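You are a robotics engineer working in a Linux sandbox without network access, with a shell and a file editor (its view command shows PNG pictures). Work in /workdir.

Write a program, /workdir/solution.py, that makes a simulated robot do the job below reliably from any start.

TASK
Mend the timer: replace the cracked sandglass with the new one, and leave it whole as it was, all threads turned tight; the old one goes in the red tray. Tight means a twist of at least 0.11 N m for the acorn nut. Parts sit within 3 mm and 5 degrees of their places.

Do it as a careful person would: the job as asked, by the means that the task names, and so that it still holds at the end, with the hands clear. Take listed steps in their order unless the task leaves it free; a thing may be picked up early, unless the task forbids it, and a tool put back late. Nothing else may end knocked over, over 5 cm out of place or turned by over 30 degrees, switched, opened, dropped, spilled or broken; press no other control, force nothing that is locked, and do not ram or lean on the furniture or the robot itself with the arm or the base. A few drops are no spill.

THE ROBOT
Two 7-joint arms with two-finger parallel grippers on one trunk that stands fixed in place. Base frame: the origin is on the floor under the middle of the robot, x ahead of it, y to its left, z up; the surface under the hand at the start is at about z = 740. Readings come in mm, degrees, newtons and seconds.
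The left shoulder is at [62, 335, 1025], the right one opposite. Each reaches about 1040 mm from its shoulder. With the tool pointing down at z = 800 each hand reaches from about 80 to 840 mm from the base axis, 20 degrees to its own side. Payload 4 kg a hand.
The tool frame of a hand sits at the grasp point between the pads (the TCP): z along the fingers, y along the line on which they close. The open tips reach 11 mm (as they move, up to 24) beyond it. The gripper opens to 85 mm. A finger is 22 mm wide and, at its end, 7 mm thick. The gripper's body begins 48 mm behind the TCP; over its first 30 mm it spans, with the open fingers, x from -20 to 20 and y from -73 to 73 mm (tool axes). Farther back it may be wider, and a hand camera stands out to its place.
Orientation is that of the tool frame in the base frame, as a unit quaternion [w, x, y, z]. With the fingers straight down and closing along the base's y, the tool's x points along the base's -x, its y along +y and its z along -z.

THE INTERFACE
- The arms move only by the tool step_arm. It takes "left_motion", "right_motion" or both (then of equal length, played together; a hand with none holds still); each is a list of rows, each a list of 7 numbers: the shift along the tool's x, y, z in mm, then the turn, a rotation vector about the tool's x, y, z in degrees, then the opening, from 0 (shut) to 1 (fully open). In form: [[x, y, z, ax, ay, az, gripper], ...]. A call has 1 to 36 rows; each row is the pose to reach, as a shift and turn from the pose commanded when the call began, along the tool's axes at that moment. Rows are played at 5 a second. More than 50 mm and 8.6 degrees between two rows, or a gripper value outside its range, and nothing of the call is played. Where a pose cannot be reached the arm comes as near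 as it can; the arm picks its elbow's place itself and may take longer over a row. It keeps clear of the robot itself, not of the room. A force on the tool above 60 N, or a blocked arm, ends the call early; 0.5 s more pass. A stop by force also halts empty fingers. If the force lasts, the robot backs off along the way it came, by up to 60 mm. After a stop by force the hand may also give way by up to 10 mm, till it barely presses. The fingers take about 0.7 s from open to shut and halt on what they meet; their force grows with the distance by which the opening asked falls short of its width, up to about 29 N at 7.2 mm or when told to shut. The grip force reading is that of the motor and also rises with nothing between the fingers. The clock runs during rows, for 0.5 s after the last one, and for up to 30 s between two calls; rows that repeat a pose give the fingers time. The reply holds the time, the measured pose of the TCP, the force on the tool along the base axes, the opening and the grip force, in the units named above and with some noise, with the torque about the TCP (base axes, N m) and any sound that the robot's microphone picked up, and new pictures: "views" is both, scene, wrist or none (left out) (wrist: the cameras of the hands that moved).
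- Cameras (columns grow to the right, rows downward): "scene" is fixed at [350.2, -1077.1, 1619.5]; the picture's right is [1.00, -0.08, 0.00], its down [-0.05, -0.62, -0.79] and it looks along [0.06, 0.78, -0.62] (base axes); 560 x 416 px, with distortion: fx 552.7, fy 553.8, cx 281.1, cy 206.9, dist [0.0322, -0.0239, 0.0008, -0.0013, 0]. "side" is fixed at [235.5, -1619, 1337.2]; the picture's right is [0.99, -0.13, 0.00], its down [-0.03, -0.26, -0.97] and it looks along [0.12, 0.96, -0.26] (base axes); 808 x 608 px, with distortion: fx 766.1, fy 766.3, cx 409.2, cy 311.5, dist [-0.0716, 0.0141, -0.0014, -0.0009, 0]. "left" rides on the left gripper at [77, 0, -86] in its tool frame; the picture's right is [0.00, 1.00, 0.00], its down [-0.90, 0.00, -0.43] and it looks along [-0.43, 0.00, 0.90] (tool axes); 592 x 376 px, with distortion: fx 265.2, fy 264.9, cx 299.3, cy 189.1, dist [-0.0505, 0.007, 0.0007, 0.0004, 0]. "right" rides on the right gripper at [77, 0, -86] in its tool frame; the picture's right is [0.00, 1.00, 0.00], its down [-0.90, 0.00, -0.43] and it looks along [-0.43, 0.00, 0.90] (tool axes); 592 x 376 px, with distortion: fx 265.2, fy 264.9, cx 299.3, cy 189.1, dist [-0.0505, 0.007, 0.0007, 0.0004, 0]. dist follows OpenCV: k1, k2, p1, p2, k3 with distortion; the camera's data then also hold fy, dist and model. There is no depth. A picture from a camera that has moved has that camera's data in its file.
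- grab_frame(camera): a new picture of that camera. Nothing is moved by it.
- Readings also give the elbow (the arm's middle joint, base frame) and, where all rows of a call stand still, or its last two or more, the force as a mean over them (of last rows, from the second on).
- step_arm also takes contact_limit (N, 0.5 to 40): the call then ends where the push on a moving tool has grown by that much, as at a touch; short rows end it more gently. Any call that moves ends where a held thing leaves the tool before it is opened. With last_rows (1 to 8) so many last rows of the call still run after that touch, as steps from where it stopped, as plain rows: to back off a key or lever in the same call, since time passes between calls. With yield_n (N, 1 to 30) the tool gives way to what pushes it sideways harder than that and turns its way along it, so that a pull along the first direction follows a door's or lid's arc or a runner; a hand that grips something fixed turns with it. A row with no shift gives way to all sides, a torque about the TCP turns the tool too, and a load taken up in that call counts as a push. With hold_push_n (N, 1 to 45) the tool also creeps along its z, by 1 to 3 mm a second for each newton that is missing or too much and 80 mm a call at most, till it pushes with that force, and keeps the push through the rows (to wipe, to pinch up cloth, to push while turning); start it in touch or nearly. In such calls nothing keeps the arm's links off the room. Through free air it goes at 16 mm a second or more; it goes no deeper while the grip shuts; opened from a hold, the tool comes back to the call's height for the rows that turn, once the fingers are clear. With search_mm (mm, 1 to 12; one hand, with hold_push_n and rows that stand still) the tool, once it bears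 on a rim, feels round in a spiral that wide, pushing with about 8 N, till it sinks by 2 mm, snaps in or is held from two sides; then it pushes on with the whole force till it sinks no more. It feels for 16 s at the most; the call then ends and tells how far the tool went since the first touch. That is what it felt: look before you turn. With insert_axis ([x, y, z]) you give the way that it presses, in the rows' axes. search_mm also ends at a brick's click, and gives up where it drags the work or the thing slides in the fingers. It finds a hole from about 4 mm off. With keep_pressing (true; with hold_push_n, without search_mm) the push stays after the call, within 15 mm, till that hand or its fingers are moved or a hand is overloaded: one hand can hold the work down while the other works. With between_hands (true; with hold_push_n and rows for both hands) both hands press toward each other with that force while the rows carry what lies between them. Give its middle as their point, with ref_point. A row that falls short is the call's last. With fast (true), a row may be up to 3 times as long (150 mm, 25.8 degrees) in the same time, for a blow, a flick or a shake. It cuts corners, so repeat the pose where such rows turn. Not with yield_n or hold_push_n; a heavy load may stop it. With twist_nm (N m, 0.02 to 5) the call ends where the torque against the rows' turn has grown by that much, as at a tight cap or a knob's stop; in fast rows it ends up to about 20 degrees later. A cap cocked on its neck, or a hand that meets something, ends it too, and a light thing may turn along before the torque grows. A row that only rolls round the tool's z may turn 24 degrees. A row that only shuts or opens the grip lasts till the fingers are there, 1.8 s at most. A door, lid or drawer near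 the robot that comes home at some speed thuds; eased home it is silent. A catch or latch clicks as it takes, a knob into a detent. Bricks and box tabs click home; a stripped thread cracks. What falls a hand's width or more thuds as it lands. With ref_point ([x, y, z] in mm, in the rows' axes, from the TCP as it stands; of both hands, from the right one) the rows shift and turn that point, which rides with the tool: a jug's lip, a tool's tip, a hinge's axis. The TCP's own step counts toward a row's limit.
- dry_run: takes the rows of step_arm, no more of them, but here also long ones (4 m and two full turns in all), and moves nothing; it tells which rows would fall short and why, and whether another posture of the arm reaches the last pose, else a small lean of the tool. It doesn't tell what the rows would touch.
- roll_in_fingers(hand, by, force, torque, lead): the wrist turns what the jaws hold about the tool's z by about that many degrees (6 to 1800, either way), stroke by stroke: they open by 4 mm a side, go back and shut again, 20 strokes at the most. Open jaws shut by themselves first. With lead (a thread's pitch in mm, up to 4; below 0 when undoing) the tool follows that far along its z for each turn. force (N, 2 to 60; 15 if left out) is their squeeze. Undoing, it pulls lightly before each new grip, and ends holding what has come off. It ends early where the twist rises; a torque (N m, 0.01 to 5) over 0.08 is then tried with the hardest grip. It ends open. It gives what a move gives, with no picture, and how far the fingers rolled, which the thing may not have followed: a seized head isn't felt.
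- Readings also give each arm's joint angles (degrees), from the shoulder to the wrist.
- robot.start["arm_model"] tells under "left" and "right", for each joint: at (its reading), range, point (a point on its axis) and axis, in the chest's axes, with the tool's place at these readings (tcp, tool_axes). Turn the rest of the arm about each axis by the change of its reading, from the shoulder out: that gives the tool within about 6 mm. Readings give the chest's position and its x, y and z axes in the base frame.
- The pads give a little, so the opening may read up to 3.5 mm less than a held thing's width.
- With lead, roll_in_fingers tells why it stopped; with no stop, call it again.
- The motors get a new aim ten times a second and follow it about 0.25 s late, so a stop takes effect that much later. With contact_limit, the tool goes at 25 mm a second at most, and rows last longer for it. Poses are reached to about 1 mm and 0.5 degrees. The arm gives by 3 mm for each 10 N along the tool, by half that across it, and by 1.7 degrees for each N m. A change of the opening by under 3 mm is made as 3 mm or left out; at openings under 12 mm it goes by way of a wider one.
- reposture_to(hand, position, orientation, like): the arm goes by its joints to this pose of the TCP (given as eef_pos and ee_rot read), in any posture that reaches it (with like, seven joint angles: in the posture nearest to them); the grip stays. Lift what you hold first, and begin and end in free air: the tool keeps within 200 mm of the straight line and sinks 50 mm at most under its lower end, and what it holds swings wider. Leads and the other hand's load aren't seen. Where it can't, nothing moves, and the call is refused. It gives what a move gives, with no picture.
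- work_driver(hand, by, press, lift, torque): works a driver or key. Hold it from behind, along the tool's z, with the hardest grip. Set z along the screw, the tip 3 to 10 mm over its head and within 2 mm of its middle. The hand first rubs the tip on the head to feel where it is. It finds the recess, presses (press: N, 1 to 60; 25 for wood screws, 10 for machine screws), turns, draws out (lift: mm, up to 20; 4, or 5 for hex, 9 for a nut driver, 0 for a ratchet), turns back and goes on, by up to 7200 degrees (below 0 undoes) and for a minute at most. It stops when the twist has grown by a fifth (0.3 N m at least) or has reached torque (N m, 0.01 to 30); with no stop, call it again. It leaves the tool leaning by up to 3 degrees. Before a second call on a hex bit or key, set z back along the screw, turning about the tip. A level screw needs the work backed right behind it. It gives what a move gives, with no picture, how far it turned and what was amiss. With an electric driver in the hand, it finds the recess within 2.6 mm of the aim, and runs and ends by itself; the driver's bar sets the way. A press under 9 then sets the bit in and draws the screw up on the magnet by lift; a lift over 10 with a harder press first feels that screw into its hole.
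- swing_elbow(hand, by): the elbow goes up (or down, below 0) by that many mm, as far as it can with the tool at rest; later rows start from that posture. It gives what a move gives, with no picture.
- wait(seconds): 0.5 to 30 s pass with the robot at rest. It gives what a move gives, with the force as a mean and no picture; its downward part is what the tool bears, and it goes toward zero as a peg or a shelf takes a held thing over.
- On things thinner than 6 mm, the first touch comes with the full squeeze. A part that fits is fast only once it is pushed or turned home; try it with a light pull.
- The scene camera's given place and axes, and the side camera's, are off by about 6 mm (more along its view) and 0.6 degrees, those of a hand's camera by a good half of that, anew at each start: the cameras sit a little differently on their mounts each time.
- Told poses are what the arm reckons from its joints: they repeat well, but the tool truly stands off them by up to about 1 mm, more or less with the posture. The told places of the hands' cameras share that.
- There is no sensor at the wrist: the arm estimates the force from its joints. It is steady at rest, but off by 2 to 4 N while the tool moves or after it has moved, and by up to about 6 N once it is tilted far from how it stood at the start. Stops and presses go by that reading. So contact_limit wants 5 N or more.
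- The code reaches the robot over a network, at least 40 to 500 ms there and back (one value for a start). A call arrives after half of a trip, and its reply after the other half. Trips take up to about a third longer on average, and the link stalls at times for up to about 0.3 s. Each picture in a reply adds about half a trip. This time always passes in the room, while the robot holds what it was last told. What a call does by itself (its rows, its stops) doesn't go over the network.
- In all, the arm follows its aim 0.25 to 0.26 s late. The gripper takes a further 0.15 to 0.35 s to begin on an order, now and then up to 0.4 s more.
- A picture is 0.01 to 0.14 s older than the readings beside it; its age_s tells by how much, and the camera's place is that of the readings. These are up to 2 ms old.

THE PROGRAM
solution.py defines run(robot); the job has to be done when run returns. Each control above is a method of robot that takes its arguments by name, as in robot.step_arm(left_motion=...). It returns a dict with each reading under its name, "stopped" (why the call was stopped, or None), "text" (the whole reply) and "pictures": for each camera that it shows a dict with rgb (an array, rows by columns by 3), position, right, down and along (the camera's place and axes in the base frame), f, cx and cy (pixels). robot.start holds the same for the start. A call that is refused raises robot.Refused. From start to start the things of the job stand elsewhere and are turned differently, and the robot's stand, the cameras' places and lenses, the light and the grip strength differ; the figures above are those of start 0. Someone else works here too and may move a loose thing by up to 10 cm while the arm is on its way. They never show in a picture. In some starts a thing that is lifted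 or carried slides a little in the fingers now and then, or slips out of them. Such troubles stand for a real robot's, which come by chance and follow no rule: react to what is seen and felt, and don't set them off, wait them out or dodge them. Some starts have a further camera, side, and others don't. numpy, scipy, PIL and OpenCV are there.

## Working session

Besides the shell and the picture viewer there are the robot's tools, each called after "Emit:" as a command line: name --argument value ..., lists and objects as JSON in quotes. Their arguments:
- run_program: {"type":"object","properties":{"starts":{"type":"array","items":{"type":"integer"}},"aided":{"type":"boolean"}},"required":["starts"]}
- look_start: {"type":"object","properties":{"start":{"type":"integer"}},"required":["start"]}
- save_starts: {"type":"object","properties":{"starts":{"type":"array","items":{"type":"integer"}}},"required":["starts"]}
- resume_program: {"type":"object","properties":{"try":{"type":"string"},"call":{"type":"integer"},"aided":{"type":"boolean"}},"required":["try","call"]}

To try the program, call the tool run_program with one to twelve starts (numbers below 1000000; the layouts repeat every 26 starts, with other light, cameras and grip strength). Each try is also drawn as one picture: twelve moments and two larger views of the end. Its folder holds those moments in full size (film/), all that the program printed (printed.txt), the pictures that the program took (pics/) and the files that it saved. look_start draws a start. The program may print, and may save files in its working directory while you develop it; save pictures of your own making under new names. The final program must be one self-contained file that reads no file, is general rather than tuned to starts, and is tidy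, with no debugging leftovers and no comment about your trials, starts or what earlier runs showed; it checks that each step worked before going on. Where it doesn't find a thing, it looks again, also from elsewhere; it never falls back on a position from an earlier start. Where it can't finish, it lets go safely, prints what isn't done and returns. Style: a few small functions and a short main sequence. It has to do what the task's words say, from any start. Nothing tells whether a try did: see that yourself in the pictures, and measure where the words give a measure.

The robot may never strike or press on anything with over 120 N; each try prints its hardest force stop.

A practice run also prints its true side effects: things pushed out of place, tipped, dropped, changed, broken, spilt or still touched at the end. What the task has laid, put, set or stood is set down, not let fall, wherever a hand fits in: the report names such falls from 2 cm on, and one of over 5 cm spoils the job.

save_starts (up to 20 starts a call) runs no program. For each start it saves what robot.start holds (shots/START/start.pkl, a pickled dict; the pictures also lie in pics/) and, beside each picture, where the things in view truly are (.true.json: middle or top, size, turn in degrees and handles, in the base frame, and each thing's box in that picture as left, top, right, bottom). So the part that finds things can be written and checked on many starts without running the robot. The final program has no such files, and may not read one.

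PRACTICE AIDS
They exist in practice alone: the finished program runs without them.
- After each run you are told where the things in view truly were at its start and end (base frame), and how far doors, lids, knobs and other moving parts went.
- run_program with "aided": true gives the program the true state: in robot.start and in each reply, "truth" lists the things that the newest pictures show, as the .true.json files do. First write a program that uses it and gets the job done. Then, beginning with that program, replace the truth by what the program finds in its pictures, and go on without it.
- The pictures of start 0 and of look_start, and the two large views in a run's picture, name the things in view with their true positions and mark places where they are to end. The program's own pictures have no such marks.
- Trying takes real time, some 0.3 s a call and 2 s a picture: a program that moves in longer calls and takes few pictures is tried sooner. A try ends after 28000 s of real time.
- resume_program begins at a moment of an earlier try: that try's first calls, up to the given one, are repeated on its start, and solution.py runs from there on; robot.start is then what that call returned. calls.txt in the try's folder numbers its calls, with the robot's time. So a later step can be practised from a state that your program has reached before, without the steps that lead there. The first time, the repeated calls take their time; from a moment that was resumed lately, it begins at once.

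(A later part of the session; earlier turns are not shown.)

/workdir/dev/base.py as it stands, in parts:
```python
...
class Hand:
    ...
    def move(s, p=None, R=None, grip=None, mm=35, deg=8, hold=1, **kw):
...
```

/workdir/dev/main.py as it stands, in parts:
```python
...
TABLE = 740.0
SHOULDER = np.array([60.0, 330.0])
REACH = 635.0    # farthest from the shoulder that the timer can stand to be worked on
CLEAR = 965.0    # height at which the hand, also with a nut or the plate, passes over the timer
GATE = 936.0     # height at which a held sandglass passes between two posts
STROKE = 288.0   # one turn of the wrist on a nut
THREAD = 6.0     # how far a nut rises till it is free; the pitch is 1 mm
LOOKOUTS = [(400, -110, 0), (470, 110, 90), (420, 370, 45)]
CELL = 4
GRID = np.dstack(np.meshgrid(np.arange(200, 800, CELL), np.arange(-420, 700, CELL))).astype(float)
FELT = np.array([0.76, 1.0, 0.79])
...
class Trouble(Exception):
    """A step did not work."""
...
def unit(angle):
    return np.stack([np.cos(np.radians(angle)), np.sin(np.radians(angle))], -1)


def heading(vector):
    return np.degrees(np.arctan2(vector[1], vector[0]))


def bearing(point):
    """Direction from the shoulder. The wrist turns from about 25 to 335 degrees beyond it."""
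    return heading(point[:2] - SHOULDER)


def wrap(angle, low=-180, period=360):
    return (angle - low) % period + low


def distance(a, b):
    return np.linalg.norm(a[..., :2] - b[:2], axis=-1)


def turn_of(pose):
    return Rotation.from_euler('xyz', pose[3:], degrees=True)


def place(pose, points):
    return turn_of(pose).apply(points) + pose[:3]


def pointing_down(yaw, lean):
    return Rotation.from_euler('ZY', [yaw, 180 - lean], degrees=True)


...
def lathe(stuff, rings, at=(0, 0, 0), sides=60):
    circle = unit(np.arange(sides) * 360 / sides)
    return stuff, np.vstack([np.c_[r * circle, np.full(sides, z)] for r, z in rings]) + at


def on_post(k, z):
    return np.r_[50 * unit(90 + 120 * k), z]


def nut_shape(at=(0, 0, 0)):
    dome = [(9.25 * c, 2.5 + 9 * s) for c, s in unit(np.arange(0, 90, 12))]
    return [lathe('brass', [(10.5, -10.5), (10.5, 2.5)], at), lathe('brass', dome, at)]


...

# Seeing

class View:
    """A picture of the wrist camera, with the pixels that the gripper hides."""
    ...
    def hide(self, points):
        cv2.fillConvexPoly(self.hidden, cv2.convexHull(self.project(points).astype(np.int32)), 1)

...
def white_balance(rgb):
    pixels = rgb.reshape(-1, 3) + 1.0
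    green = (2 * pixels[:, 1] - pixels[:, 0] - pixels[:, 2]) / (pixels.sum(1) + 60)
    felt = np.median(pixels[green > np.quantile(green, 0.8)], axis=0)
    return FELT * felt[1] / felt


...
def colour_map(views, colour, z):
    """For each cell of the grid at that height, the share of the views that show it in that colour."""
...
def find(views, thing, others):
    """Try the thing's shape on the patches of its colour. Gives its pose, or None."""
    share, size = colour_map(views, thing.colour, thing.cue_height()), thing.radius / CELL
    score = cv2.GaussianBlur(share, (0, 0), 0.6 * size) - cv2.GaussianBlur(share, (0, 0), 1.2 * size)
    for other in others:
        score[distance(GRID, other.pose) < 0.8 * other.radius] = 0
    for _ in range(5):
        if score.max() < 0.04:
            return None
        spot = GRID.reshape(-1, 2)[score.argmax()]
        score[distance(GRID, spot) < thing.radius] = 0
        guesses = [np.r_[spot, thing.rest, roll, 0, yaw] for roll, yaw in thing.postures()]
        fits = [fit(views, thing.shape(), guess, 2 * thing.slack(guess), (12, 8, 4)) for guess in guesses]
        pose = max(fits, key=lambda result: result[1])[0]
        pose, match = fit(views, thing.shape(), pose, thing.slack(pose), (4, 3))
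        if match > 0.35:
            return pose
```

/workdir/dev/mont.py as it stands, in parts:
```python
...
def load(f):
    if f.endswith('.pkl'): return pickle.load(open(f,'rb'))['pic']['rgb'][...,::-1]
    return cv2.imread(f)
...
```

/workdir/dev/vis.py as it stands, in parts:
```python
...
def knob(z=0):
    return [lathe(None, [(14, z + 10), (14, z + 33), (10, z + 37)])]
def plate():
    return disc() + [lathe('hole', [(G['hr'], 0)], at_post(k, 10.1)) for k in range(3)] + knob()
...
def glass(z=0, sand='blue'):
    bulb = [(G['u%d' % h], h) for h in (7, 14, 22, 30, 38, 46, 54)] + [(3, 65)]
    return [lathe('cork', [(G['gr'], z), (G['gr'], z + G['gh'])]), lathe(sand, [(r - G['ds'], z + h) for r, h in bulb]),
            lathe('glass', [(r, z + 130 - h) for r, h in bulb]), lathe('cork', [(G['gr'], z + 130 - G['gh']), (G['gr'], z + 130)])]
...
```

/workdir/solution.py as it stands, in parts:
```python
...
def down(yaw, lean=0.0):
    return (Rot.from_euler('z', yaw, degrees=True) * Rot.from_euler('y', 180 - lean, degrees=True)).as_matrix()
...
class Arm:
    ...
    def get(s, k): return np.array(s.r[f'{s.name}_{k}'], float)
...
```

```bash
cd /workdir; python3 - <<'E'
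s=open('dev/main.py').read()
a=s.index("def nut_shape("); b=s.index("# Seeing")
s=s[:a]+'''def nut_shape():
    dome = [(9.25 * c, 2.5 + 9 * s) for c, s in unit(np.arange(0, 90, 12))]
    return [lathe('brass', [(10.5, -10.5), (10.5, 2.5)]), lathe('brass', dome)]


def plate_shape():
    return [lathe('wood', [(62.5, 0), (64, 1.5), (64, 8.5), (62.5, 10)], sides=120),
            lathe(None, [(14, 10), (14, 33), (10, 37)]),
            *(lathe('hole', [(3.4, 10.1)], on_post(k, 0)) for k in range(3))]


def glass_shape(filling):
    bulb = [(20, -19), (24.5, -12), (25.75, -4), (25.6, 4), (22.4, 12), (18.2, 20), (13, 28), (3, 39)]
    return [lathe('cork', [(20, -26), (20, -19.3)]), lathe(filling, [(r - 0.75, z) for r, z in bulb]),
            lathe(None, [(r, 78 - z) for r, z in bulb]), lathe('cork', [(20, 97.3), (20, 104)])]


def tray_shape():
    return [('red', np.array([(x, y, z) for x in (-90, 90) for y in (-60, 60) for z in (0, 30)], float))]


class Thing:
    """A loose thing: how it looks, how it is gripped, and where it was last seen."""

    def __init__(self, name, parts, colour, radius, rest=0, grasp=0, width=0, period=0, rolls=False, home=None):
        self.name, self.parts, self.colour, self.radius = name, parts, colour, radius
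        self.rest = TABLE + rest                # height of its origin when it stands on the table
        self.grasp, self.width = grasp, width   # where on its axis it is gripped, and how wide it is there
        self.period, self.rolls = period, rolls  # the turn after which it looks the same; whether it may lie
        self.home = home                        # its point on the timer, while it is on it
        self.pose = None

    def shape(self):
        return self.parts

    def lies(self):
        return turn_of(self.pose).apply([0, 0, 1])[2] < 0.7

    def grasp_point(self):
        return place(self.pose, [0, 0, 78 if self.lies() else self.grasp])

    def cue_height(self):
        return self.rest + 5

    def slack(self, pose):
        """How far each number of its pose may be off when it is at rest."""
        return np.array([4, 4, 4 if self.radius > 15 else 0.2, 0, 0, 5 if self.period or pose[3] > 45 else 0])

    def play(self):
        """How far it may shift in the fingers. A nut is too small to show more than its sliding down."""
        return np.array([2, 2, 3, 2, 2, 2 if self.period else 0] if self.radius > 15 else [0, 0, 3, 0, 0, 0])

    def postures(self):
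        yaw = 0 if self.pose is None else self.pose[5]
        standing = [(0, yaw + turn) for turn in np.arange(-self.period / 2, self.period / 2 + 1, 10)]
        return standing + [(90, turn) for turn in range(0, 360, 15) if self.rolls]


class Timer(Thing):
    """The frame, with the parts that are on it."""

    def __init__(self, plate, nuts, glasses):
        base = lathe('wood', [(65.9, 0), (65.9, 8), (63, 18)], sides=120)
        super().__init__('timer', [base], 'wood', 64, grasp=186, width=27.5, period=120)
        self.plate, self.nuts, self.glasses = plate, nuts, glasses

    def shape(self):
        if self.plate.home is None:
            pieces = [(4.3, 24, 70), (4.3, 70, 110), (4.3, 110, 144), (7, 144, 149), (3, 149, 165)]
            mounted = [(None, points + glass.home) for glass in self.glasses if glass.home is not None
                       for _, points in glass.parts]
        else:
            pieces = [(3, 158, 165)]
            mounted = [(stuff, points + part.home) for part in (self.plate, *self.nuts) if part.home is not None
                       for stuff, points in part.parts if stuff != 'hole']
        posts = [lathe('brass', [(r, low), (r, high)], on_post(k, 0)) for r, low, high in pieces for k in range(3)]
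        return self.parts + posts + mounted

    def cue_height(self):
        return TABLE + (14 if self.plate.home is None else 156)

    def slack(self, pose):
        return np.array([4, 4, 0.4 if self.plate.home is None else 1, 0, 0, 5])

    def pose_at(self, point):
        return np.r_[place(self.pose, point), self.pose[3:]]


'''+s[b:]
s=s.replace("GATE = 936.0     # height at which a held sandglass passes between two posts\n","")
s=s.replace("CLEAR = 965.0    # height at which the hand, also with a nut or the plate, passes over the timer","CLEAR = 965.0    # height at which the hand passes over the timer")
s=s.replace("LOOKOUTS =","NUT_HEIGHT, PLATE_HEIGHT, GLASS_HEIGHT = 168.5, 148.0, 44.0  # of their origins in the whole timer\nLOOKOUTS =")
s+='''

# Moving

class Hand:
    """The left hand and its load. Its yaw is the way its camera faces; a lean below 0 lifts the camera."""

    def __init__(self, robot):
        self.robot, self.asked, self.load = robot, 85.0, None
        self.read(robot.start)

    def read(self, reply):
        self.pos, self.width = np.array(reply['left_eef_pos'], float), float(reply['left_opening'])
        self.turn = Rotation.from_quat(np.roll(reply['left_ee_rot'], -1))
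        _, y, z = self.turn.as_matrix().T
        self.yaw = wrap(heading(y) - 90, bearing(self.pos) - reply['left_joint angles'][6])
        self.lean = heading([-z[2], z[:2] @ unit(self.yaw)])
        if self.load:
            angles = (self.turn * self.load_turn).as_euler('xyz', degrees=True)
            self.load.pose = np.r_[self.pos + self.turn.apply(self.load_offset), angles]
        return reply['stopped']

    def play(self, rows, **limits):
        rows = [[*map(float, row), self.asked / 85] for row in rows]
        stopped = self.read(self.robot.step_arm(left_motion=rows, **limits))
        if self.load and (self.width < self.load.width / 2 or 'left the tool' in (stopped or '')):
            lost, self.load = self.load, None
            raise Trouble(f'the {lost.name} slipped out of the fingers')
        if stopped and not limits:
            raise Trouble(stopped)
        return stopped

    def go(self, xy=None, z=None, yaw=None, lean=None, step=35, **limits):
        """Move in a straight line. Tells whether a touch ended the move."""
        start = np.r_[self.pos, self.yaw, self.lean]
        end = np.r_[start[:2] if xy is None else xy[:2],
                    [old if new is None else new for old, new in zip(start[2:], (z, yaw, lean))]]
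        count = max(1, np.linalg.norm((end - start)[:3]) / step, np.linalg.norm((end - start)[3:]) / 7.5)
        way = [*np.linspace(start, end, int(np.ceil(count)) + 1)[1:], end]
        for leg in np.array_split(way, int(np.ceil(len(way) / 36))):
            back = self.turn.inv()
            rows = np.c_[back.apply(leg[:, :3] - self.pos), (back * pointing_down(leg[:, 3:])).as_rotvec(degrees=True)]
            if np.linalg.norm(rows[0, :3]) > 50 or np.linalg.norm(rows[0, 3:]) > 8.5:
                raise Trouble('the arm does not get there')
            if self.play(rows, **limits):
                return True
        return False

    def rise(self):
        """Go up till the hand and its load clear the timer."""
        level = CLEAR
        if self.load:
            lowest = min(place(self.load.pose, points)[:, 2].min() for _, points in self.load.parts)
            level = max(level, self.pos[2] + 918 - lowest)
        if self.pos[2] < level - 3:
            self.go(z=level, step=20)
        return level

    def travel(self, xy, yaw, lean=None):
        level = self.rise()
        self.go(xy, level, yaw, lean)

    def bring(self, goal, above=0, **how):
        """Bring the load, upright, to a pose or some way above it."""
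        up = turn_of(self.load.pose).apply([0, 0, 1])
        lean = self.lean + heading([up[2], up[:2] @ unit(self.yaw)])
        yaw = self.yaw + (wrap(goal[5] - self.load.pose[5], -60, 120) if self.load.period and len(goal) > 3 else 0)
        tcp = goal[:3] + [0, 0, above] - pointing_down([yaw, lean]).apply(self.load_offset)
        return self.go(tcp, tcp[2], yaw, lean, **how)

    def jaws(self, opening):
        self.asked = min(opening, 85)
        self.play([[0] * 6])

    def roll(self, angle, lead=0):
        """Turn about the fingers' axis, clockwise from above, sinking by lead for each turn."""
        angles = np.linspace(0, angle, int(np.ceil(abs(angle) / 24)) + 1)
        self.play([[0, 0, lead * a / 360, 0, 0, a] for a in angles])

    def grip(self, width):
        self.jaws(0)
        if abs(self.width - width) > 3.5:
            raise Trouble('the fingers did not close on the part')

    def hold(self, thing):
        """Note how the thing sits in the fingers."""
        back = self.turn.inv()
        self.load, thing.home = thing, None
        self.load_offset, self.load_turn = back.apply(thing.pose[:3] - self.pos), back * turn_of(thing.pose)

    def release(self):
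        self.load = None
        self.jaws(self.width + 18)
        self.rise()

    def look(self, play=None):
        """Take a picture, check in it how the load sits, and mask the load."""
        view = View(self.robot.grab_frame(camera='left')['pictures']['left'], self.pos, self.turn, self.width)
        if self.load:
            pose, match = fit([view], self.load.shape(), self.load.pose, self.load.play() if play is None else play)
            if match > GOOD:
                self.load.pose = pose
                self.hold(self.load)
            for _, points in self.load.shape():
                view.hide(place(self.load.pose, points))
        return view


def park_right_hand(robot):
    turn = Rotation.from_quat(np.roll(robot.start['right_ee_rot'], -1))
    shift = turn.inv().apply(np.array([330, -480, 1130]) - robot.start['right_eef_pos'])
    count = int(np.linalg.norm(shift) / 35) + 1
    robot.step_arm(right_motion=[[*map(float, shift * (k + 1) / count), 0, 0, 0, 1] for k in range(count)])


# Handling things

class Bench:
    """The things on the table, and the ways to find, take and place them."""

    def __init__(self, robot):
        self.hand, self.views, self.shift = Hand(robot), [], np.zeros(2)
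        self.nuts = [Thing('acorn nut', nut_shape(), 'brass', 10.5, 10.5, 15, 20.6, home=on_post(k, NUT_HEIGHT))
                     for k in range(3)]
        self.plate = Thing('top plate', plate_shape(), 'wood', 64, 4, 38, 27.5, 120, home=np.r_[0, 0, PLATE_HEIGHT])
        self.old = Thing('old sandglass', glass_shape(None), 'cork', 24, 26, 92, 51, home=np.r_[0, 0, GLASS_HEIGHT])
        self.new = Thing('new sandglass', glass_shape('blue'), 'blue', 24, 26, 92, 51, rolls=True)
        self.tray = Thing('tray', tray_shape(), 'red', 55, period=180)
        self.timer = Timer(self.plate, self.nuts, [self.old, self.new])

    def others(self, thing):
        """What else is known to stand on the table."""
        things = [self.timer, self.tray, self.plate, self.old, self.new, *self.nuts]
        return [t for t in things if t not in (thing, self.hand.load) and t.home is None and t.pose is not None]

    def survey(self):
        self.hand.rise()
        self.views = []
        for x, y, yaw in LOOKOUTS:
            self.hand.go(np.array([x, y]), 1130, yaw)
            self.views.append(self.hand.look())

    def spot(self, thing, firm=False):
        """Find a thing: where it was, else anywhere in the picture, else from the lookouts."""
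        if thing.home is not None:
            view = self.spot(self.timer)
            thing.pose = self.timer.pose_at(thing.home)
            return view
        view = self.hand.look()
        pose, match = fit([view], thing.shape(), thing.pose, thing.slack(thing.pose) * (0.03 if firm else 1))
        if match > GOOD:
            thing.pose = pose
        elif not firm and not self.search(thing, [view]):
            self.survey()
            if not self.search(thing, self.views):
                raise Trouble(f'the {thing.name} is nowhere to be seen')
        return view

    def search(self, thing, views):
        pose = find(views, thing, self.others(thing))
        if pose is not None:
            thing.pose = pose
        return pose is not None

    def visit(self, thing, yaw, lean=None, aside=0):
        """Go over or beside a thing, till it is seen where it was expected. yaw is a function of the thing."""
        for _ in range(4):
            if thing.home is not None:
                thing.pose = self.timer.pose_at(thing.home)
            expected, side = thing.grasp_point(), unit(yaw(thing) + 90)
            stand = expected[:2] + aside * side * (-1 if side @ unit(bearing(expected)) > 0 else 1)
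            self.hand.travel(stand, yaw(thing), lean)
            self.spot(thing)
            if distance(thing.grasp_point(), expected) < 12 and distance(self.hand.pos, stand) < 30:
                return
        raise Trouble(f'the hand does not get to the {thing.name}')

    def take(self, thing, yaw, lean=0):
        hand = self.hand
        hand.asked = thing.width + 20
        self.visit(thing, yaw, lean)
        if hand.pos[2] > thing.grasp_point()[2] + 70:
            hand.go(thing.grasp_point(), thing.grasp_point()[2] + 50, yaw(thing))
            self.spot(thing)
        point = thing.grasp_point()
        if distance(point, hand.pos) > 15:
            raise Trouble(f'the {thing.name} has moved')
        hand.go(point, point[2] + 38, yaw(thing))
        hand.go(point, point[2], step=5, contact_limit=10)
        hand.grip(thing.width)
        hand.hold(thing)
        hand.look(None if thing.radius > 15 else [2, 2, 0, 0, 0, 0])

    def free_spot(self, thing, near):
        """A place on bare felt, with room for the thing and the hand."""
        felt = cv2.medianBlur(np.uint8(colour_map(self.views, 'felt', TABLE) > 0.3), 3)
        room = CELL * cv2.distanceTransform(felt, cv2.DIST_L2, 5) - thing.radius - 25
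        for other in self.others(thing):
            keep_off = 125 if other.grasp > 50 or thing.grasp > 50 else thing.radius + 30
            room = np.minimum(room, distance(GRID, other.pose) - other.radius - keep_off)
        room[(abs(distance(GRID, SHOULDER) - 460) > 140) | (GRID[..., 0] > 620)] = -1
        if room.max() <= 0:
            raise Trouble(f'there is no room for the {thing.name}')
        worth = np.where(room > 0, np.minimum(room, 50) - 0.25 * distance(GRID, near), -np.inf)
        return GRID.reshape(-1, 2)[worth.argmax()]

    def put_down(self, xy, floor=0):
        hand, thing = self.hand, self.hand.load
        goal = np.r_[xy[:2], thing.rest + floor]
        hand.bring(goal, 40)
        hand.look()
        hand.bring(goal, 14, step=10)
        for _ in range(2):
            touched = hand.bring(goal, -5, step=1.5, contact_limit=8 if thing is self.timer else 6)
            if thing.pose[2] < goal[2] + 3 or not touched:
                return hand.release()
        raise Trouble(f'something is under the {thing.name}')

    def park(self):
        xy = self.free_spot(self.hand.load, self.timer.pose)
        self.hand.travel(xy, bearing(xy) + 180)
        self.put_down(xy)

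    def seat(self, point, yaw, depth, tolerance):
        """Lower the load onto a point of the timer, into which it sinks by depth. The fingers stay shut."""
        hand, timer = self.hand, self.timer
        for nudge in (0, 0), (1, 0), (-1, 0), (0, 1), (0, -1):
            self.visit(timer, yaw, aside=120)
            hand.travel(place(timer.pose, point), yaw(timer))
            for above in depth + 14, depth + 4, depth + 3:
                goal = timer.pose_at(point) + np.r_[1.2 * hand.turn.apply([*nudge, 0]), 0, 0, 0]
                hand.bring(goal, above, step=20)
                if above > depth + 3:
                    self.spot(timer, firm=True)
            hand.bring(goal, -3, step=1, contact_limit=6)
            self.spot(timer, firm=True)
            if hand.load.pose[2] < place(timer.pose, point)[2] + tolerance:
                hand.load.home, hand.load = point, None
                return
        raise Trouble(f'the {hand.load.name} does not go into its place')

    def let_go(self):
        """Set down what the hand carries, and get the hand clear."""
        if self.hand.load and self.hand.load is not self.timer:
            self.survey()
            self.park()
        self.hand.release()


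def facing(offset, period=120, middle=180):
    """A choice of the hand's yaw: at an offset to a thing's own, and near the middle of the wrist's range."""
    return lambda thing: wrap(thing.pose[5] + offset, bearing(thing.pose) + middle - period / 2, period)


def wrist_at(angle):
    return lambda thing: bearing(thing.pose) + angle


# The steps

def find_parts(bench):
    bench.survey()
    for thing in bench.timer, bench.tray, bench.new:
        if not bench.search(thing, bench.views + [bench.hand.look()] * 0):
            raise Trouble(f'the {thing.name} is nowhere to be seen')


def calibrate_camera(bench):
    """Learn how the camera sits from four views of the timer."""
    hand, timer, views, poses = bench.hand, bench.timer, [], []
    View.mount = np.zeros(6)
    bench.visit(timer, wrist_at(45), 0)
    middle, way = timer.pose[:2], bearing(timer.pose)
    for wrist, inward, sideways in (45, 20, 0), (135, 20, 50), (225, 40, 0), (315, 20, -50):
        hand.travel(middle - inward * unit(way) + sideways * unit(way + 90), way + wrist)
        views.append(bench.spot(timer))
        poses.append(timer.pose)
    guess = np.r_[np.mean(poses, axis=0)[:2], TABLE, timer.pose[3:]]
    timer.pose, match = fit(views, timer.shape(), guess, [5, 5, 0, 0, 0, 5], (16, 12, 8, 5, 3, 3), calibrate=True)
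    if match < GOOD:
        raise Trouble('the views of the timer do not agree')


def stand_new_glass(bench):
    """Stand it on its sand end if it lies."""
    if bench.new.lies():
        bench.take(bench.new, facing(90, 360))
        xy = bench.free_spot(bench.new, np.array([515, 450]))
        bench.hand.travel(xy, 90)
        bench.hand.bring(np.r_[xy, bench.new.rest], 60)
        bench.put_down(xy)


def shift_timer(bench, shift):
    """Carry the whole timer a little way by its knob."""
    bench.take(bench.timer, facing(30, 60))
    goal = bench.timer.pose[:2] + shift
    bench.hand.go(z=bench.hand.pos[2] + 14, step=4)
    bench.put_down(goal)
    bench.shift = bench.shift + shift


def draw_timer_near(bench):
    excess = distance(bench.timer.pose, SHOULDER) - REACH
    if excess > 8:
        shift_timer(bench, -excess * unit(bearing(bench.timer.pose)))


def return_timer(bench):
    if bench.shift.any():
        shift_timer(bench, -bench.shift)


def rise_of(nut):
    return nut.home[2] - NUT_HEIGHT


def reach_nut(bench, nut, wrist):
    """Bring the open fingers round a nut on its stud, and measure how high it sits."""
    hand = bench.hand
    hand.asked = 40
    bench.visit(nut, wrist_at(wrist), 0)
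    hand.go(nut.pose, nut.grasp_point()[2] + 22)
    view = bench.spot(nut)
    pose, match = fit([view], nut.parts, nut.pose, [0, 0, 3, 0, 0, 0])
    if match < GOOD or distance(nut.pose, hand.pos) > 8:
        raise Trouble('the nut is not on its stud')
    nut.home = nut.home + [0, 0, pose[2] - nut.pose[2]]
    nut.pose = pose
    hand.asked = 33
    hand.go(nut.pose, nut.grasp_point()[2], step=8)


def centre_on(bench, nut):
    """The light timer is dragged along unless the wrist turns about the nut's own axis."""
    bench.spot(nut)
    if distance(nut.pose, bench.hand.pos) > 6:
        raise Trouble('the nut is not between the fingers')
    for _ in range(2):
        if np.linalg.norm(nut.grasp_point() - bench.hand.pos) > 0.5:
            bench.hand.go(nut.pose, nut.grasp_point()[2], lean=0)


def stroke(hand, nut, angle):
    hand.grip(nut.width)
    hand.roll(angle, lead=1)
    nut.home = nut.home - [0, 0, angle / 360]


def wind_back(hand, angle):
    hand.asked = 33
    hand.jaws(33)
    hand.roll(-angle)


def unscrew(bench, nut):
    hand = bench.hand
    if nut.home is None:
        return
    reach_nut(bench, nut, 180 - STROKE / 2)
    strokes = int(np.ceil((THREAD + 0.35 - max(rise_of(nut) - 0.5, 0)) * 360 / STROKE))
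    for left in reversed(range(max(strokes, 1))):
        centre_on(bench, nut)
        stroke(hand, nut, -STROKE)
        if left:
            wind_back(hand, -STROKE)
    low = hand.pos[2]
    nut.pose = np.r_[hand.pos - [0, 0, nut.grasp], 0, 0, 0]
    if hand.go(z=low + 8, step=2, contact_limit=6):
        hand.go(z=low)
        raise Trouble('the nut is still on its thread')
    nut.pose = np.r_[hand.pos - [0, 0, nut.grasp], 0, 0, 0]
    hand.hold(nut)
    bench.park()


def remove_plate(bench):
    if bench.plate.home is not None:
        bench.take(bench.plate, facing(30))
        bench.hand.go(z=bench.hand.pos[2] + 22, step=3)
        bench.park()


def discard_old_glass(bench):
    """The hand leans outward, so that it also reaches a far tray."""
    bench.take(bench.old, facing(90), lean=-25)
    bench.hand.go(z=bench.hand.pos[2] + 10, step=2)
    bench.visit(bench.tray, wrist_at(180))
    bench.put_down(bench.tray.pose, floor=4)


def insert_new_glass(bench):
    bench.visit(bench.new, wrist_at(180), 0)
    stand_new_glass(bench)
    bench.take(bench.new, wrist_at(180))
    bench.seat(np.r_[0, 0, GLASS_HEIGHT], facing(90), depth=6, tolerance=2.5)
    bench.hand.release()


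def replace_plate(bench):
    bench.take(bench.plate, facing(30))
    offset = bench.hand.yaw - bench.plate.pose[5]
    bench.seat(np.r_[0, 0, PLATE_HEIGHT], facing(offset), depth=18, tolerance=2)
    bench.hand.release()


def screw_on(bench, nut):
    hand = bench.hand
    if nut.home is None:
        bench.take(nut, wrist_at(180))
        point = on_post(bench.nuts.index(nut), NUT_HEIGHT + THREAD)
        bench.seat(point, lambda timer: bearing(place(timer.pose, point)) + 180 + STROKE / 2, depth=2, tolerance=1.2)
        stroke(hand, nut, STROKE)
        wind_back(hand, STROKE)
    else:
        reach_nut(bench, nut, 180 + STROKE / 2)
        nut.home = nut.home - [0, 0, 0.5]
    while rise_of(nut) > STROKE / 360 + 0.3:
        centre_on(bench, nut)
        stroke(hand, nut, STROKE)
        wind_back(hand, STROKE)
    centre_on(bench, nut)
    stopped = hand.read(hand.robot.roll_in_fingers(hand='left', by=720, force=30, torque=0.2, lead=1))
    hand.release()
    nut.home[2] = NUT_HEIGHT
    if 'torque asked' not in (stopped or ''):
        raise Trouble('the nut has not come tight')
    view = bench.spot(nut)
    if fit([view], nut.parts, nut.pose, [0, 0, 3, 0, 0, 0])[0][2] > nut.pose[2] + 1.5:
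        raise Trouble('the nut is not down on the plate')


def attempt(bench, step, *arguments):
    """Do a step, letting go and starting over after a trouble. Tells whether it worked."""
    for _ in range(4):
        try:
            step(bench, *arguments)
            return True
        except (Trouble, bench.hand.robot.Refused) as trouble:
            print(f'{step.__name__}: {trouble}')
        try:
            bench.let_go()
        except (Trouble, bench.hand.robot.Refused) as trouble:
            print(f'letting go: {trouble}')
    return False


def run(robot):
    View.gain = white_balance(robot.start['pictures']['left']['rgb'])
    bench = Bench(robot)
    park_right_hand(robot)
    steps = [(find_parts,), (calibrate_camera,), (stand_new_glass,), (draw_timer_near,),
             *((unscrew, nut) for nut in bench.nuts), (remove_plate,), (discard_old_glass,), (insert_new_glass,),
             (replace_plate,), *((screw_on, nut) for nut in bench.nuts), (return_timer,)]
    for done, step in enumerate(steps):
        if not attempt(bench, *step):
            print('Not done:', ', '.join(name.__name__.replace('_', ' ') for name, *_ in steps[done:]))
            return
    print('The timer is mended.')
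'''
s=s.replace('''def pointing_down(yaw, lean):
    return Rotation.from_euler('ZY', [yaw, 180 - lean], degrees=True)''','''def pointing_down(yaw_and_lean):
    return Rotation.from_euler('ZY', np.multiply(yaw_and_lean, [1, -1]) + [0, 180], degrees=True)''')
s=s.replace("CELL = 4\n","GOOD = 0.35      # least match of a shape that counts as seen\nCELL = 4\n").replace("if match > 0.35:","if match > GOOD:")
s=s.replace("bench.views + [bench.hand.look()] * 0","bench.views")
open('dev/main.py','w').write(s)
E
cat > dev/tail.py <<'E'


# ---- practice wrapper
import pickle, time, traceback, builtins
np.set_printoptions(precision=1, suppress=True, linewidth=250)
_log, _T0, _S = open('log.txt', 'w'), time.time(), dict(n=0, clock=0, truth=[], step='')
def _say(*a): builtins.print(f'{_S["clock"]:.0f}', *a, file=_log, flush=True)
def print(*a): _say('!!', *a); builtins.print(*a)
_NAMES = {'timer': ('sand timer frame', 83), 'acorn nut': ('acorn nut', .5), 'top plate': ('timer top plate', 16.5), 'old sandglass': ('cracked sandglass', 39), 'new sandglass': ('new sandglass', 39), 'tray': ('red tray', 15)}
def _err(thing):
    name, dz = _NAMES[thing.name]; c = place(thing.pose, [0, 0, dz]); ts = [t for t in _S['truth'] if t['name'] == name and 'centre' in t]
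    if not ts: return ''
    t = min(ts, key=lambda t: np.linalg.norm(c - t['centre']))
    return f"err {c - t['centre']} tilt {t['tilt']}" + (f" dyaw {wrap(thing.pose[5] - t['yaw'], -60, 120):.1f}" if thing.period == 120 else '')
class _Robot:
    def __init__(s, r): s._r, s.start, s.Refused = r, r.start, r.Refused
    def __getattr__(s, k):
        def call(**kw):
            r = getattr(s._r, k)(**kw); _S['clock'] = r.get('clock', _S['clock']); _S['truth'] = r.get('truth', _S['truth']); _S['reply'] = r
            if k != 'grab_frame' and r.get('stopped'): _say('   stop', r['left_eef_pos'], r['left_force'], r['stopped'][:110], r.get('fingers rolled', ''))
            return r
        return call
_fit = fit
def fit(views, parts, pose, slack, *a, **k):
    r = _fit(views, parts, pose, slack, *a, **k); _S['match'] = r[1]
    if k.get('calibrate'): _say('mount', (View.mount * [1, 1, 1, 10, 10, 10]), f'{r[1]:.2f}')
    if list(slack) == [0, 0, 3, 0, 0, 0]: _say(f'   zfit {r[0][2] - pose[2]:.2f} m {r[1]:.2f}')
    return r
_look = Hand.look
def _l(s, *a):
    v = _look(s, *a); _S['n'] += 1
    if _S['n'] == 1: _say(list(_S['reply']))
    pickle.dump(dict(pic=v.picture, p=s.pos, R=s.turn.as_matrix(), opening=s.width, truth=_S['truth'], mount=View.mount, load=s.load and (s.load.name, s.load.pose), homes=[t.home for t in (_S['b'].plate, _S['b'].old, _S['b'].new, *_S['b'].nuts)]), open(f'{_S["n"]:03d}_{_S["step"]}.pkl', 'wb'))
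    if s.load: _say(f' #{_S["n"]} held', s.load.name, s.load_offset, s.load.pose[2:5], f'm {_S["match"]:.2f}', _err(s.load))
    return v
Hand.look = _l
_spot = Bench.spot
def _s(b, thing, firm=False):
    v = _spot(b, thing, firm)
    if thing.home is None: _say(f' #{_S["n"]} spot', thing.name, thing.pose[[0, 1, 2, 5]], f'm {_S["match"]:.2f}', _err(thing), 'hand', b.hand.pos, f'{b.hand.yaw - bearing(b.hand.pos):.0f} {b.hand.lean:.0f}')
    return v
Bench.spot = _s
_search = Bench.search
def _se(b, thing, views):
    ok = _search(b, thing, views); _say(' search', thing.name, len(views), ok, *([thing.pose, f'm {_S["match"]:.2f}', _err(thing)] if ok else [])); return ok
Bench.search = _se
_go = Hand.go
def _g(s, xy=None, z=None, yaw=None, lean=None, **k):
    r = _go(s, xy, z, yaw, lean, **k)
    if not r and ((xy is not None and distance(s.pos, np.array(xy)) > 4) or (z is not None and abs(z - s.pos[2]) > 6) or (yaw is not None and abs(yaw - s.yaw) > 3)):
        _say('   SHORT', None if xy is None else np.array(xy[:2]), z, yaw, lean, 'at', s.pos, f'{s.yaw:.0f} {s.lean:.0f}', _S['reply']['left_joint angles'])
    return r
Hand.go = _g
_attempt = attempt
class _Stop(Exception): pass
def attempt(bench, step, *a):
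    if step.__name__ == _UNTIL: raise _Stop
    _S['b'], _S['step'] = bench, step.__name__; _say('==', step.__name__, round(time.time() - _T0)); return _attempt(bench, step, *a)
_run = run
def run(robot):
    try: _run(_Robot(robot))
    except _Stop: pass
    except Exception: _say(traceback.format_exc()); builtins.print('CRASH', traceback.format_exc()[-300:])
E
cat > dev/build.sh <<'E'
#!/bin/bash
cd /workdir; cat dev/main.py dev/tail.py > solution.py; echo "_UNTIL = '$1'" >> solution.py; python3 -m pyflakes dev/main.py 2>/dev/null; python3 -c "import ast;ast.parse(open('solution.py').read())"
E
chmod +x dev/build.sh; dev/build.sh draw_timer_near; wc -l dev/main.py
```

```text
761 dev/main.py
```

Emit:
run_program --starts '[30,31,32,42,44,47,50,41,26,35,39,33]' --aided true

```text
start 30: the program ran to its end; ended at 94 s after 45 calls; force stops 0; side effects: none; picture: runs/011_start30/film.png
truly, at the start (base frame, mm): sand timer frame middle [599.0, 76.0, 823.0], turned -100.0 degrees; new sandglass middle [329.0, 328.0, 765.0], turned -99.0 degrees; timer top plate middle [599.0, 76.0, 904.0], turned -100.0 degrees; acorn nut middle [649.0, 67.0, 909.0], turned -100.0 degrees; acorn nut middle [583.0, 123.0, 909.0], turned -100.0 degrees; acorn nut middle [567.0, 38.0, 909.0], turned -100.0 degrees; cracked sandglass middle [599.0, 76.0, 823.0], turned -100.0 degrees; red tray top [437.0, -210.0, 744.0], turned -107.0 degrees; glass board middle [487.0, 255.0, 744.0], turned -88.0 degrees; red tray middle [437.0, -210.0, 755.0], turned -107.0 degrees
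truly, at the end (base frame, mm): sand timer frame middle [599.0, 76.0, 823.0], turned -100.0 degrees; new sandglass middle [517.0, 447.0, 805.0], turned 36.0 degrees; timer top plate middle [599.0, 76.0, 904.0], turned -100.0 degrees; acorn nut middle [649.0, 67.0, 909.0], turned -100.0 degrees; acorn nut middle [583.0, 123.0, 909.0], turned -100.0 degrees; acorn nut middle [567.0, 38.0, 909.0], turned -100.0 degrees; cracked sandglass middle [599.0, 76.0, 823.0], turned -100.0 degrees; red tray top [437.0, -210.0, 744.0], turned -107.0 degrees; glass board middle [487.0, 255.0, 744.0], turned -88.0 degrees

start 31: the program ran to its end; ended at 202 s after 106 calls; force stops 0; side effects: none; picture: runs/011_start31/film.png
truly, at the start (base frame, mm): sand timer frame middle [377.0, 19.0, 823.0], turned -143.0 degrees; new sandglass middle [328.0, 310.0, 765.0], turned 84.0 degrees; timer top plate middle [377.0, 20.0, 904.0], turned -143.0 degrees; acorn nut middle [407.0, -21.0, 909.0], turned -143.0 degrees; acorn nut middle [396.0, 65.0, 909.0], turned -143.0 degrees; acorn nut middle [327.0, 13.0, 909.0], turned -143.0 degrees; cracked sandglass middle [377.0, 19.0, 823.0], turned -143.0 degrees; red tray top [469.0, -237.0, 744.0], turned -90.0 degrees; red tray middle [469.0, -237.0, 755.0], turned -90.0 degrees; glass board middle [482.0, 259.0, 744.0], turned -94.0 degrees
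truly, at the end (base frame, mm): sand timer frame middle [377.0, 19.0, 823.0], turned -143.0 degrees; new sandglass middle [619.0, 100.0, 805.0], turned -41.0 degrees; timer top plate middle [377.0, 20.0, 904.0], turned -143.0 degrees; acorn nut middle [407.0, -21.0, 909.0], turned -143.0 degrees; acorn nut middle [396.0, 65.0, 909.0], turned -143.0 degrees; acorn nut middle [327.0, 13.0, 909.0], turned -143.0 degrees; cracked sandglass middle [377.0, 19.0, 823.0], turned -143.0 degrees; red tray top [469.0, -237.0, 744.0], turned -90.0 degrees; sand timer leaflet middle [803.0, 9.0, 873.0], turned -86.0 degrees; glass board middle [482.0, 259.0, 744.0], turned -94.0 degrees; red tray middle [469.0, -237.0, 755.0], turned -90.0 degrees
stand_new_glass: the hand does not get to the new sandglass
stand_new_glass: the new sandglass has moved
stand_new_glass: the arm does not get there

start 32: the program ran to its end; ended at 80 s after 41 calls; force stops 0; side effects: timer glass is still touched; picture: runs/011_start32/film.png
truly, at the start (base frame, mm): sand timer frame middle [510.0, -5.0, 823.0], turned -70.0 degrees; new sandglass middle [375.0, 209.0, 765.0], turned -90.0 degrees; timer top plate middle [510.0, -5.0, 904.0], turned -70.0 degrees; acorn nut middle [557.0, 12.0, 909.0], turned -70.0 degrees; acorn nut middle [472.0, 27.0, 909.0], turned -70.0 degrees; acorn nut middle [502.0, -54.0, 909.0], turned -70.0 degrees; cracked sandglass middle [510.0, -5.0, 823.0], turned -70.0 degrees; red tray top [533.0, -250.0, 744.0], turned -80.0 degrees; glass board middle [529.0, 195.0, 744.0], turned -83.0 degrees; red tray middle [533.0, -250.0, 755.0], turned -80.0 degrees
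truly, at the end (base frame, mm): sand timer frame middle [510.0, -5.0, 823.0], turned -70.0 degrees; new sandglass middle [419.0, 348.0, 1082.0], turned -78.0 degrees; timer top plate middle [510.0, -5.0, 904.0], turned -70.0 degrees; acorn nut middle [557.0, 12.0, 909.0], turned -70.0 degrees; acorn nut middle [472.0, 27.0, 909.0], turned -70.0 degrees; acorn nut middle [502.0, -54.0, 909.0], turned -70.0 degrees; cracked sandglass middle [510.0, -5.0, 823.0], turned -70.0 degrees; red tray top [533.0, -250.0, 744.0], turned -80.0 degrees; glass board middle [529.0, 195.0, 744.0], turned -83.0 degrees
stand_new_glass: something is under the new sandglass
letting go: there is no room for the new sandglass

start 42: the program ran to its end; ended at 71 s after 29 calls; force stops 0; side effects: none; picture: runs/011_start42/film.png
truly, at the start (base frame, mm): sand timer frame middle [633.0, -16.0, 823.0], turned -84.0 degrees; new sandglass middle [489.0, 102.0, 765.0], turned 13.0 degrees; timer top plate middle [633.0, -16.0, 904.0], turned -84.0 degrees; acorn nut middle [683.0, -10.0, 909.0], turned -84.0 degrees; acorn nut middle [604.0, 25.0, 909.0], turned -84.0 degrees; acorn nut middle [613.0, -61.0, 909.0], turned -84.0 degrees; cracked sandglass middle [633.0, -16.0, 823.0], turned -84.0 degrees; red tray top [511.0, -237.0, 744.0], turned -129.0 degrees; red tray middle [511.0, -237.0, 755.0], turned -129.0 degrees; glass board middle [500.0, 260.0, 744.0], turned -83.0 degrees
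truly, at the end (base frame, mm): sand timer frame middle [633.0, -16.0, 823.0], turned -84.0 degrees; new sandglass middle [489.0, 102.0, 765.0], turned 13.0 degrees; timer top plate middle [633.0, -16.0, 904.0], turned -84.0 degrees; acorn nut middle [683.0, -10.0, 909.0], turned -84.0 degrees; acorn nut middle [604.0, 25.0, 909.0], turned -84.0 degrees; acorn nut middle [613.0, -61.0, 909.0], turned -84.0 degrees; cracked sandglass middle [633.0, -16.0, 823.0], turned -84.0 degrees; red tray top [511.0, -237.0, 744.0], turned -129.0 degrees; glass board middle [500.0, 260.0, 744.0], turned -83.0 degrees
find_parts: the timer is nowhere to be seen
find_parts: the timer is nowhere to be seen
find_parts: the timer is nowhere to be seen
find_parts: the timer is nowhere to be seen
Not done: find parts, calibrate camera, stand new glass, draw timer near, unscrew, unscrew, unscrew, remove plate, discard old glass, insert new glass, replace plate, screw on, screw on, screw on, return timer

start 44: the program ran to its end; ended at 78 s after 34 calls; force stops 0; side effects: none; picture: runs/011_start44/film.png
truly, at the start (base frame, mm): sand timer frame middle [627.0, 154.0, 823.0], turned -69.0 degrees; new sandglass middle [385.0, 380.0, 765.0], turned -103.0 degrees; timer top plate middle [627.0, 154.0, 904.0], turned -69.0 degrees; acorn nut middle [674.0, 171.0, 909.0], turned -69.0 degrees; acorn nut middle [589.0, 186.0, 909.0], turned -69.0 degrees; acorn nut middle [619.0, 105.0, 909.0], turned -69.0 degrees; cracked sandglass middle [627.0, 154.0, 823.0], turned -69.0 degrees; red tray top [538.0, -145.0, 744.0], turned -76.0 degrees; red tray middle [538.0, -145.0, 755.0], turned -76.0 degrees
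truly, at the end (base frame, mm): sand timer frame middle [627.0, 154.0, 823.0], turned -69.0 degrees; new sandglass middle [516.0, 493.0, 805.0], turned 72.0 degrees; timer top plate middle [627.0, 154.0, 904.0], turned -69.0 degrees; acorn nut middle [674.0, 171.0, 909.0], turned -69.0 degrees; acorn nut middle [589.0, 186.0, 909.0], turned -69.0 degrees; acorn nut middle [619.0, 105.0, 909.0], turned -69.0 degrees; cracked sandglass middle [627.0, 154.0, 823.0], turned -69.0 degrees; red tray top [538.0, -145.0, 744.0], turned -76.0 degrees; glass board middle [539.0, 340.0, 744.0], turned -96.0 degrees

start 47: the program ran to its end; ended at 58 s after 29 calls; force stops 0; side effects: none; picture: runs/011_start47/film.png
truly, at the start (base frame, mm): sand timer frame middle [629.0, 29.0, 823.0], turned -104.0 degrees; new sandglass middle [383.0, 270.0, 765.0], turned -81.0 degrees; timer top plate middle [629.0, 29.0, 904.0], turned -104.0 degrees; acorn nut middle [678.0, 17.0, 909.0], turned -104.0 degrees; acorn nut middle [615.0, 77.0, 909.0], turned -104.0 degrees; acorn nut middle [594.0, -7.0, 909.0], turned -104.0 degrees; cracked sandglass middle [629.0, 29.0, 823.0], turned -104.0 degrees; red tray top [492.0, -212.0, 744.0], turned -72.0 degrees; red tray middle [492.0, -212.0, 755.0], turned -72.0 degrees; glass board middle [535.0, 300.0, 744.0], turned -90.0 degrees
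truly, at the end (base frame, mm): sand timer frame middle [629.0, 29.0, 823.0], turned -104.0 degrees; new sandglass middle [383.0, 270.0, 765.0], turned -81.0 degrees; timer top plate middle [629.0, 29.0, 904.0], turned -104.0 degrees; acorn nut middle [678.0, 17.0, 909.0], turned -104.0 degrees; acorn nut middle [615.0, 77.0, 909.0], turned -104.0 degrees; acorn nut middle [594.0, -7.0, 909.0], turned -104.0 degrees; cracked sandglass middle [629.0, 29.0, 823.0], turned -104.0 degrees; red tray top [492.0, -212.0, 744.0], turned -72.0 degrees; glass board middle [535.0, 300.0, 744.0], turned -90.0 degrees
find_parts: the timer is nowhere to be seen
find_parts: the timer is nowhere to be seen
find_parts: the timer is nowhere to be seen
find_parts: the timer is nowhere to be seen
Not done: find parts, calibrate camera, stand new glass, draw timer near, unscrew, unscrew, unscrew, remove plate, discard old glass, insert new glass, replace plate, screw on, screw on, screw on, return timer

start 50: the program ran to its end; ended at 32 s after 17 calls; force stops 0; side effects: none; picture: runs/011_start50/film.png
truly, at the start (base frame, mm): sand timer frame middle [692.0, 113.0, 823.0], turned -118.0 degrees; new sandglass middle [619.0, 334.0, 813.0], turned -120.0 degrees; timer top plate middle [692.0, 113.0, 904.0], turned -118.0 degrees; acorn nut middle [736.0, 90.0, 909.0], turned -118.0 degrees; acorn nut middle [690.0, 163.0, 909.0], turned -118.0 degrees; acorn nut middle [650.0, 86.0, 909.0], turned -118.0 degrees; cracked sandglass middle [692.0, 113.0, 823.0], turned -118.0 degrees; red tray top [574.0, -109.0, 744.0], turned -120.0 degrees; red tray middle [574.0, -109.0, 755.0], turned -120.0 degrees; glass board middle [565.0, 352.0,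 744.0], turned -95.0 degrees
truly, at the end (base frame, mm): sand timer frame middle [692.0, 113.0, 823.0], turned -118.0 degrees; new sandglass middle [619.0, 334.0, 813.0], turned -120.0 degrees; timer top plate middle [692.0, 113.0, 904.0], turned -118.0 degrees; acorn nut middle [736.0, 90.0, 909.0], turned -118.0 degrees; acorn nut middle [690.0, 163.0, 909.0], turned -118.0 degrees; acorn nut middle [650.0, 86.0, 909.0], turned -118.0 degrees; cracked sandglass middle [692.0, 113.0, 823.0], turned -118.0 degrees; red tray top [574.0, -109.0, 744.0], turned -120.0 degrees; red tray middle [574.0, -109.0, 755.0], turned -120.0 degrees; sand timer leaflet middle [945.0, 72.0, 873.0], turned -103.0 degrees; glass board middle [565.0, 352.0, 744.0], turned -95.0 degrees

start 41: the program ran to its end; ended at 32 s after 17 calls; force stops 0; side effects: none; picture: runs/011_start41/film.png
truly, at the start (base frame, mm): sand timer frame middle [492.0, 86.0, 823.0], turned -85.0 degrees; new sandglass middle [513.0, 292.0, 813.0], turned 141.0 degrees; timer top plate middle [492.0, 86.0, 904.0], turned -85.0 degrees; acorn nut middle [542.0, 91.0, 909.0], turned -85.0 degrees; acorn nut middle [463.0, 127.0, 909.0], turned -85.0 degrees; acorn nut middle [471.0, 41.0, 909.0], turned -85.0 degrees; cracked sandglass middle [492.0, 86.0, 823.0], turned -85.0 degrees; red tray top [461.0, -168.0, 744.0], turned -127.0 degrees; red tray middle [461.0, -168.0, 755.0], turned -127.0 degrees; glass board middle [454.0, 299.0, 744.0], turned -80.0 degrees
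truly, at the end (base frame, mm): sand timer frame middle [492.0, 86.0, 823.0], turned -85.0 degrees; new sandglass middle [513.0, 292.0, 813.0], turned 141.0 degrees; timer top plate middle [492.0, 86.0, 904.0], turned -85.0 degrees; acorn nut middle [542.0, 91.0, 909.0], turned -85.0 degrees; acorn nut middle [463.0, 127.0, 909.0], turned -85.0 degrees; acorn nut middle [471.0, 41.0, 909.0], turned -85.0 degrees; cracked sandglass middle [492.0, 86.0, 823.0], turned -85.0 degrees; red tray top [461.0, -168.0, 744.0], turned -127.0 degrees; red tray middle [461.0, -168.0, 755.0], turned -127.0 degrees; glass board middle [454.0, 299.0, 744.0], turned -80.0 degrees; sand timer leaflet middle [823.0, 179.0, 873.0], turned -89.0 degrees

start 26: the program ran to its end; ended at 42 s after 23 calls; force stops 0; side effects: none; picture: runs/011_start26/film.png
truly, at the start (base frame, mm): sand timer frame middle [346.0, -36.0, 823.0], turned -133.0 degrees; new sandglass middle [542.0, 189.0, 813.0], turned 55.0 degrees; timer top plate middle [346.0, -36.0, 904.0], turned -133.0 degrees; acorn nut middle [382.0, -71.0, 909.0], turned -133.0 degrees; acorn nut middle [357.0, 12.0, 909.0], turned -133.0 degrees; acorn nut middle [298.0, -51.0, 909.0], turned -133.0 degrees; cracked sandglass middle [346.0, -36.0, 823.0], turned -133.0 degrees; red tray top [473.0, -296.0, 744.0], turned -90.0 degrees; glass board middle [492.0, 192.0, 744.0], turned -80.0 degrees; red tray middle [473.0, -296.0, 755.0], turned -90.0 degrees
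truly, at the end (base frame, mm): sand timer frame middle [346.0, -36.0, 823.0], turned -133.0 degrees; new sandglass middle [542.0, 189.0, 813.0], turned 55.0 degrees; timer top plate middle [346.0, -36.0, 904.0], turned -133.0 degrees; acorn nut middle [382.0, -71.0, 909.0], turned -133.0 degrees; acorn nut middle [357.0, 12.0, 909.0], turned -133.0 degrees; acorn nut middle [298.0, -51.0, 909.0], turned -133.0 degrees; cracked sandglass middle [346.0, -36.0, 823.0], turned -133.0 degrees; red tray top [473.0, -296.0, 744.0], turned -90.0 degrees; red tray middle [473.0, -296.0, 755.0], turned -90.0 degrees; glass board middle [492.0, 192.0, 744.0], turned -80.0 degrees

start 35: the program ran to its end; ended at 28 s after 17 calls; force stops 0; side effects: none; picture: runs/011_start35/film.png
truly, at the start (base frame, mm): sand timer frame middle [452.0, -37.0, 823.0], turned -159.0 degrees; new sandglass middle [616.0, 194.0, 813.0], turned -19.0 degrees; timer top plate middle [451.0, -37.0, 904.0], turned -159.0 degrees; acorn nut middle [470.0, -84.0, 909.0], turned -159.0 degrees; acorn nut middle [483.0, 2.0, 909.0], turned -159.0 degrees; acorn nut middle [402.0, -30.0, 909.0], turned -159.0 degrees; cracked sandglass middle [452.0, -37.0, 823.0], turned -159.0 degrees; red tray top [538.0, -280.0, 744.0], turned -88.0 degrees; red tray middle [538.0, -280.0, 755.0], turned -88.0 degrees; glass board middle [566.0, 198.0, 744.0], turned -90.0 degrees
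truly, at the end (base frame, mm): sand timer frame middle [452.0, -37.0, 823.0], turned -159.0 degrees; new sandglass middle [616.0, 194.0, 813.0], turned -19.0 degrees; timer top plate middle [451.0, -37.0, 904.0], turned -159.0 degrees; acorn nut middle [470.0, -84.0, 909.0], turned -159.0 degrees; acorn nut middle [483.0, 2.0, 909.0], turned -159.0 degrees; acorn nut middle [402.0, -30.0, 909.0], turned -159.0 degrees; cracked sandglass middle [452.0, -37.0, 823.0], turned -159.0 degrees; red tray top [538.0, -280.0, 744.0], turned -88.0 degrees; red tray middle [538.0, -280.0, 755.0], turned -88.0 degrees; glass board middle [566.0, 198.0, 744.0], turned -90.0 degrees

start 39: the program ran to its end; ended at 61 s after 29 calls; force stops 0; side effects: none; picture: runs/011_start39/film.png
truly, at the start (base frame, mm): sand timer frame middle [623.0, 121.0, 823.0], turned -111.0 degrees; new sandglass middle [585.0, 364.0, 813.0], turned -143.0 degrees; timer top plate middle [623.0, 121.0, 904.0], turned -111.0 degrees; acorn nut middle [670.0, 103.0, 909.0], turned -111.0 degrees; acorn nut middle [615.0, 170.0, 909.0], turned -111.0 degrees; acorn nut middle [584.0, 89.0, 909.0], turned -111.0 degrees; cracked sandglass middle [623.0, 121.0, 823.0], turned -111.0 degrees; red tray top [522.0, -107.0, 744.0], turned -85.0 degrees; glass board middle [539.0, 340.0, 744.0], turned -80.0 degrees; red tray middle [522.0, -107.0, 755.0], turned -85.0 degrees
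truly, at the end (base frame, mm): sand timer frame middle [623.0, 121.0, 823.0], turned -111.0 degrees; new sandglass middle [585.0, 364.0, 813.0], turned -143.0 degrees; timer top plate middle [623.0, 121.0, 904.0], turned -111.0 degrees; acorn nut middle [670.0, 103.0, 909.0], turned -111.0 degrees; acorn nut middle [615.0, 170.0, 909.0], turned -111.0 degrees; acorn nut middle [584.0, 89.0, 909.0], turned -111.0 degrees; cracked sandglass middle [623.0, 121.0, 823.0], turned -111.0 degrees; red tray top [522.0, -107.0, 744.0], turned -85.0 degrees; glass board middle [539.0, 340.0, 744.0], turned -80.0 degrees
find_parts: the timer is nowhere to be seen
find_parts: the timer is nowhere to be seen
find_parts: the timer is nowhere to be seen
find_parts: the timer is nowhere to be seen
Not done: find parts, calibrate camera, stand new glass, draw timer near, unscrew, unscrew, unscrew, remove plate, discard old glass, insert new glass, replace plate, screw on, screw on, screw on, return timer

start 33: the program ran to its end; ended at 31 s after 17 calls; force stops 0; side effects: none; picture: runs/011_start33/film.png
truly, at the start (base frame, mm): sand timer frame middle [517.0, 45.0, 823.0], turned -116.0 degrees; new sandglass middle [666.0, 301.0, 813.0], turned -147.0 degrees; timer top plate middle [516.0, 45.0, 904.0], turned -116.0 degrees; acorn nut middle [562.0, 23.0, 909.0], turned -116.0 degrees; acorn nut middle [513.0, 95.0, 909.0], turned -116.0 degrees; acorn nut middle [475.0, 17.0, 909.0], turned -116.0 degrees; cracked sandglass middle [517.0, 45.0, 823.0], turned -116.0 degrees; red tray top [607.0, -206.0, 744.0], turned -109.0 degrees; red tray middle [607.0, -206.0, 755.0], turned -109.0 degrees
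truly, at the end (base frame, mm): sand timer frame middle [517.0, 45.0, 823.0], turned -116.0 degrees; new sandglass middle [666.0, 301.0, 813.0], turned -147.0 degrees; timer top plate middle [516.0, 45.0, 904.0], turned -116.0 degrees; acorn nut middle [562.0, 23.0, 909.0], turned -116.0 degrees; acorn nut middle [513.0, 95.0, 909.0], turned -116.0 degrees; acorn nut middle [475.0, 17.0, 909.0], turned -116.0 degrees; cracked sandglass middle [517.0, 45.0, 823.0], turned -116.0 degrees; red tray top [607.0, -206.0, 744.0], turned -109.0 degrees; red tray middle [607.0, -206.0, 755.0], turned -109.0 degrees; glass board middle [641.0, 314.0, 744.0], turned -85.0 degrees
```

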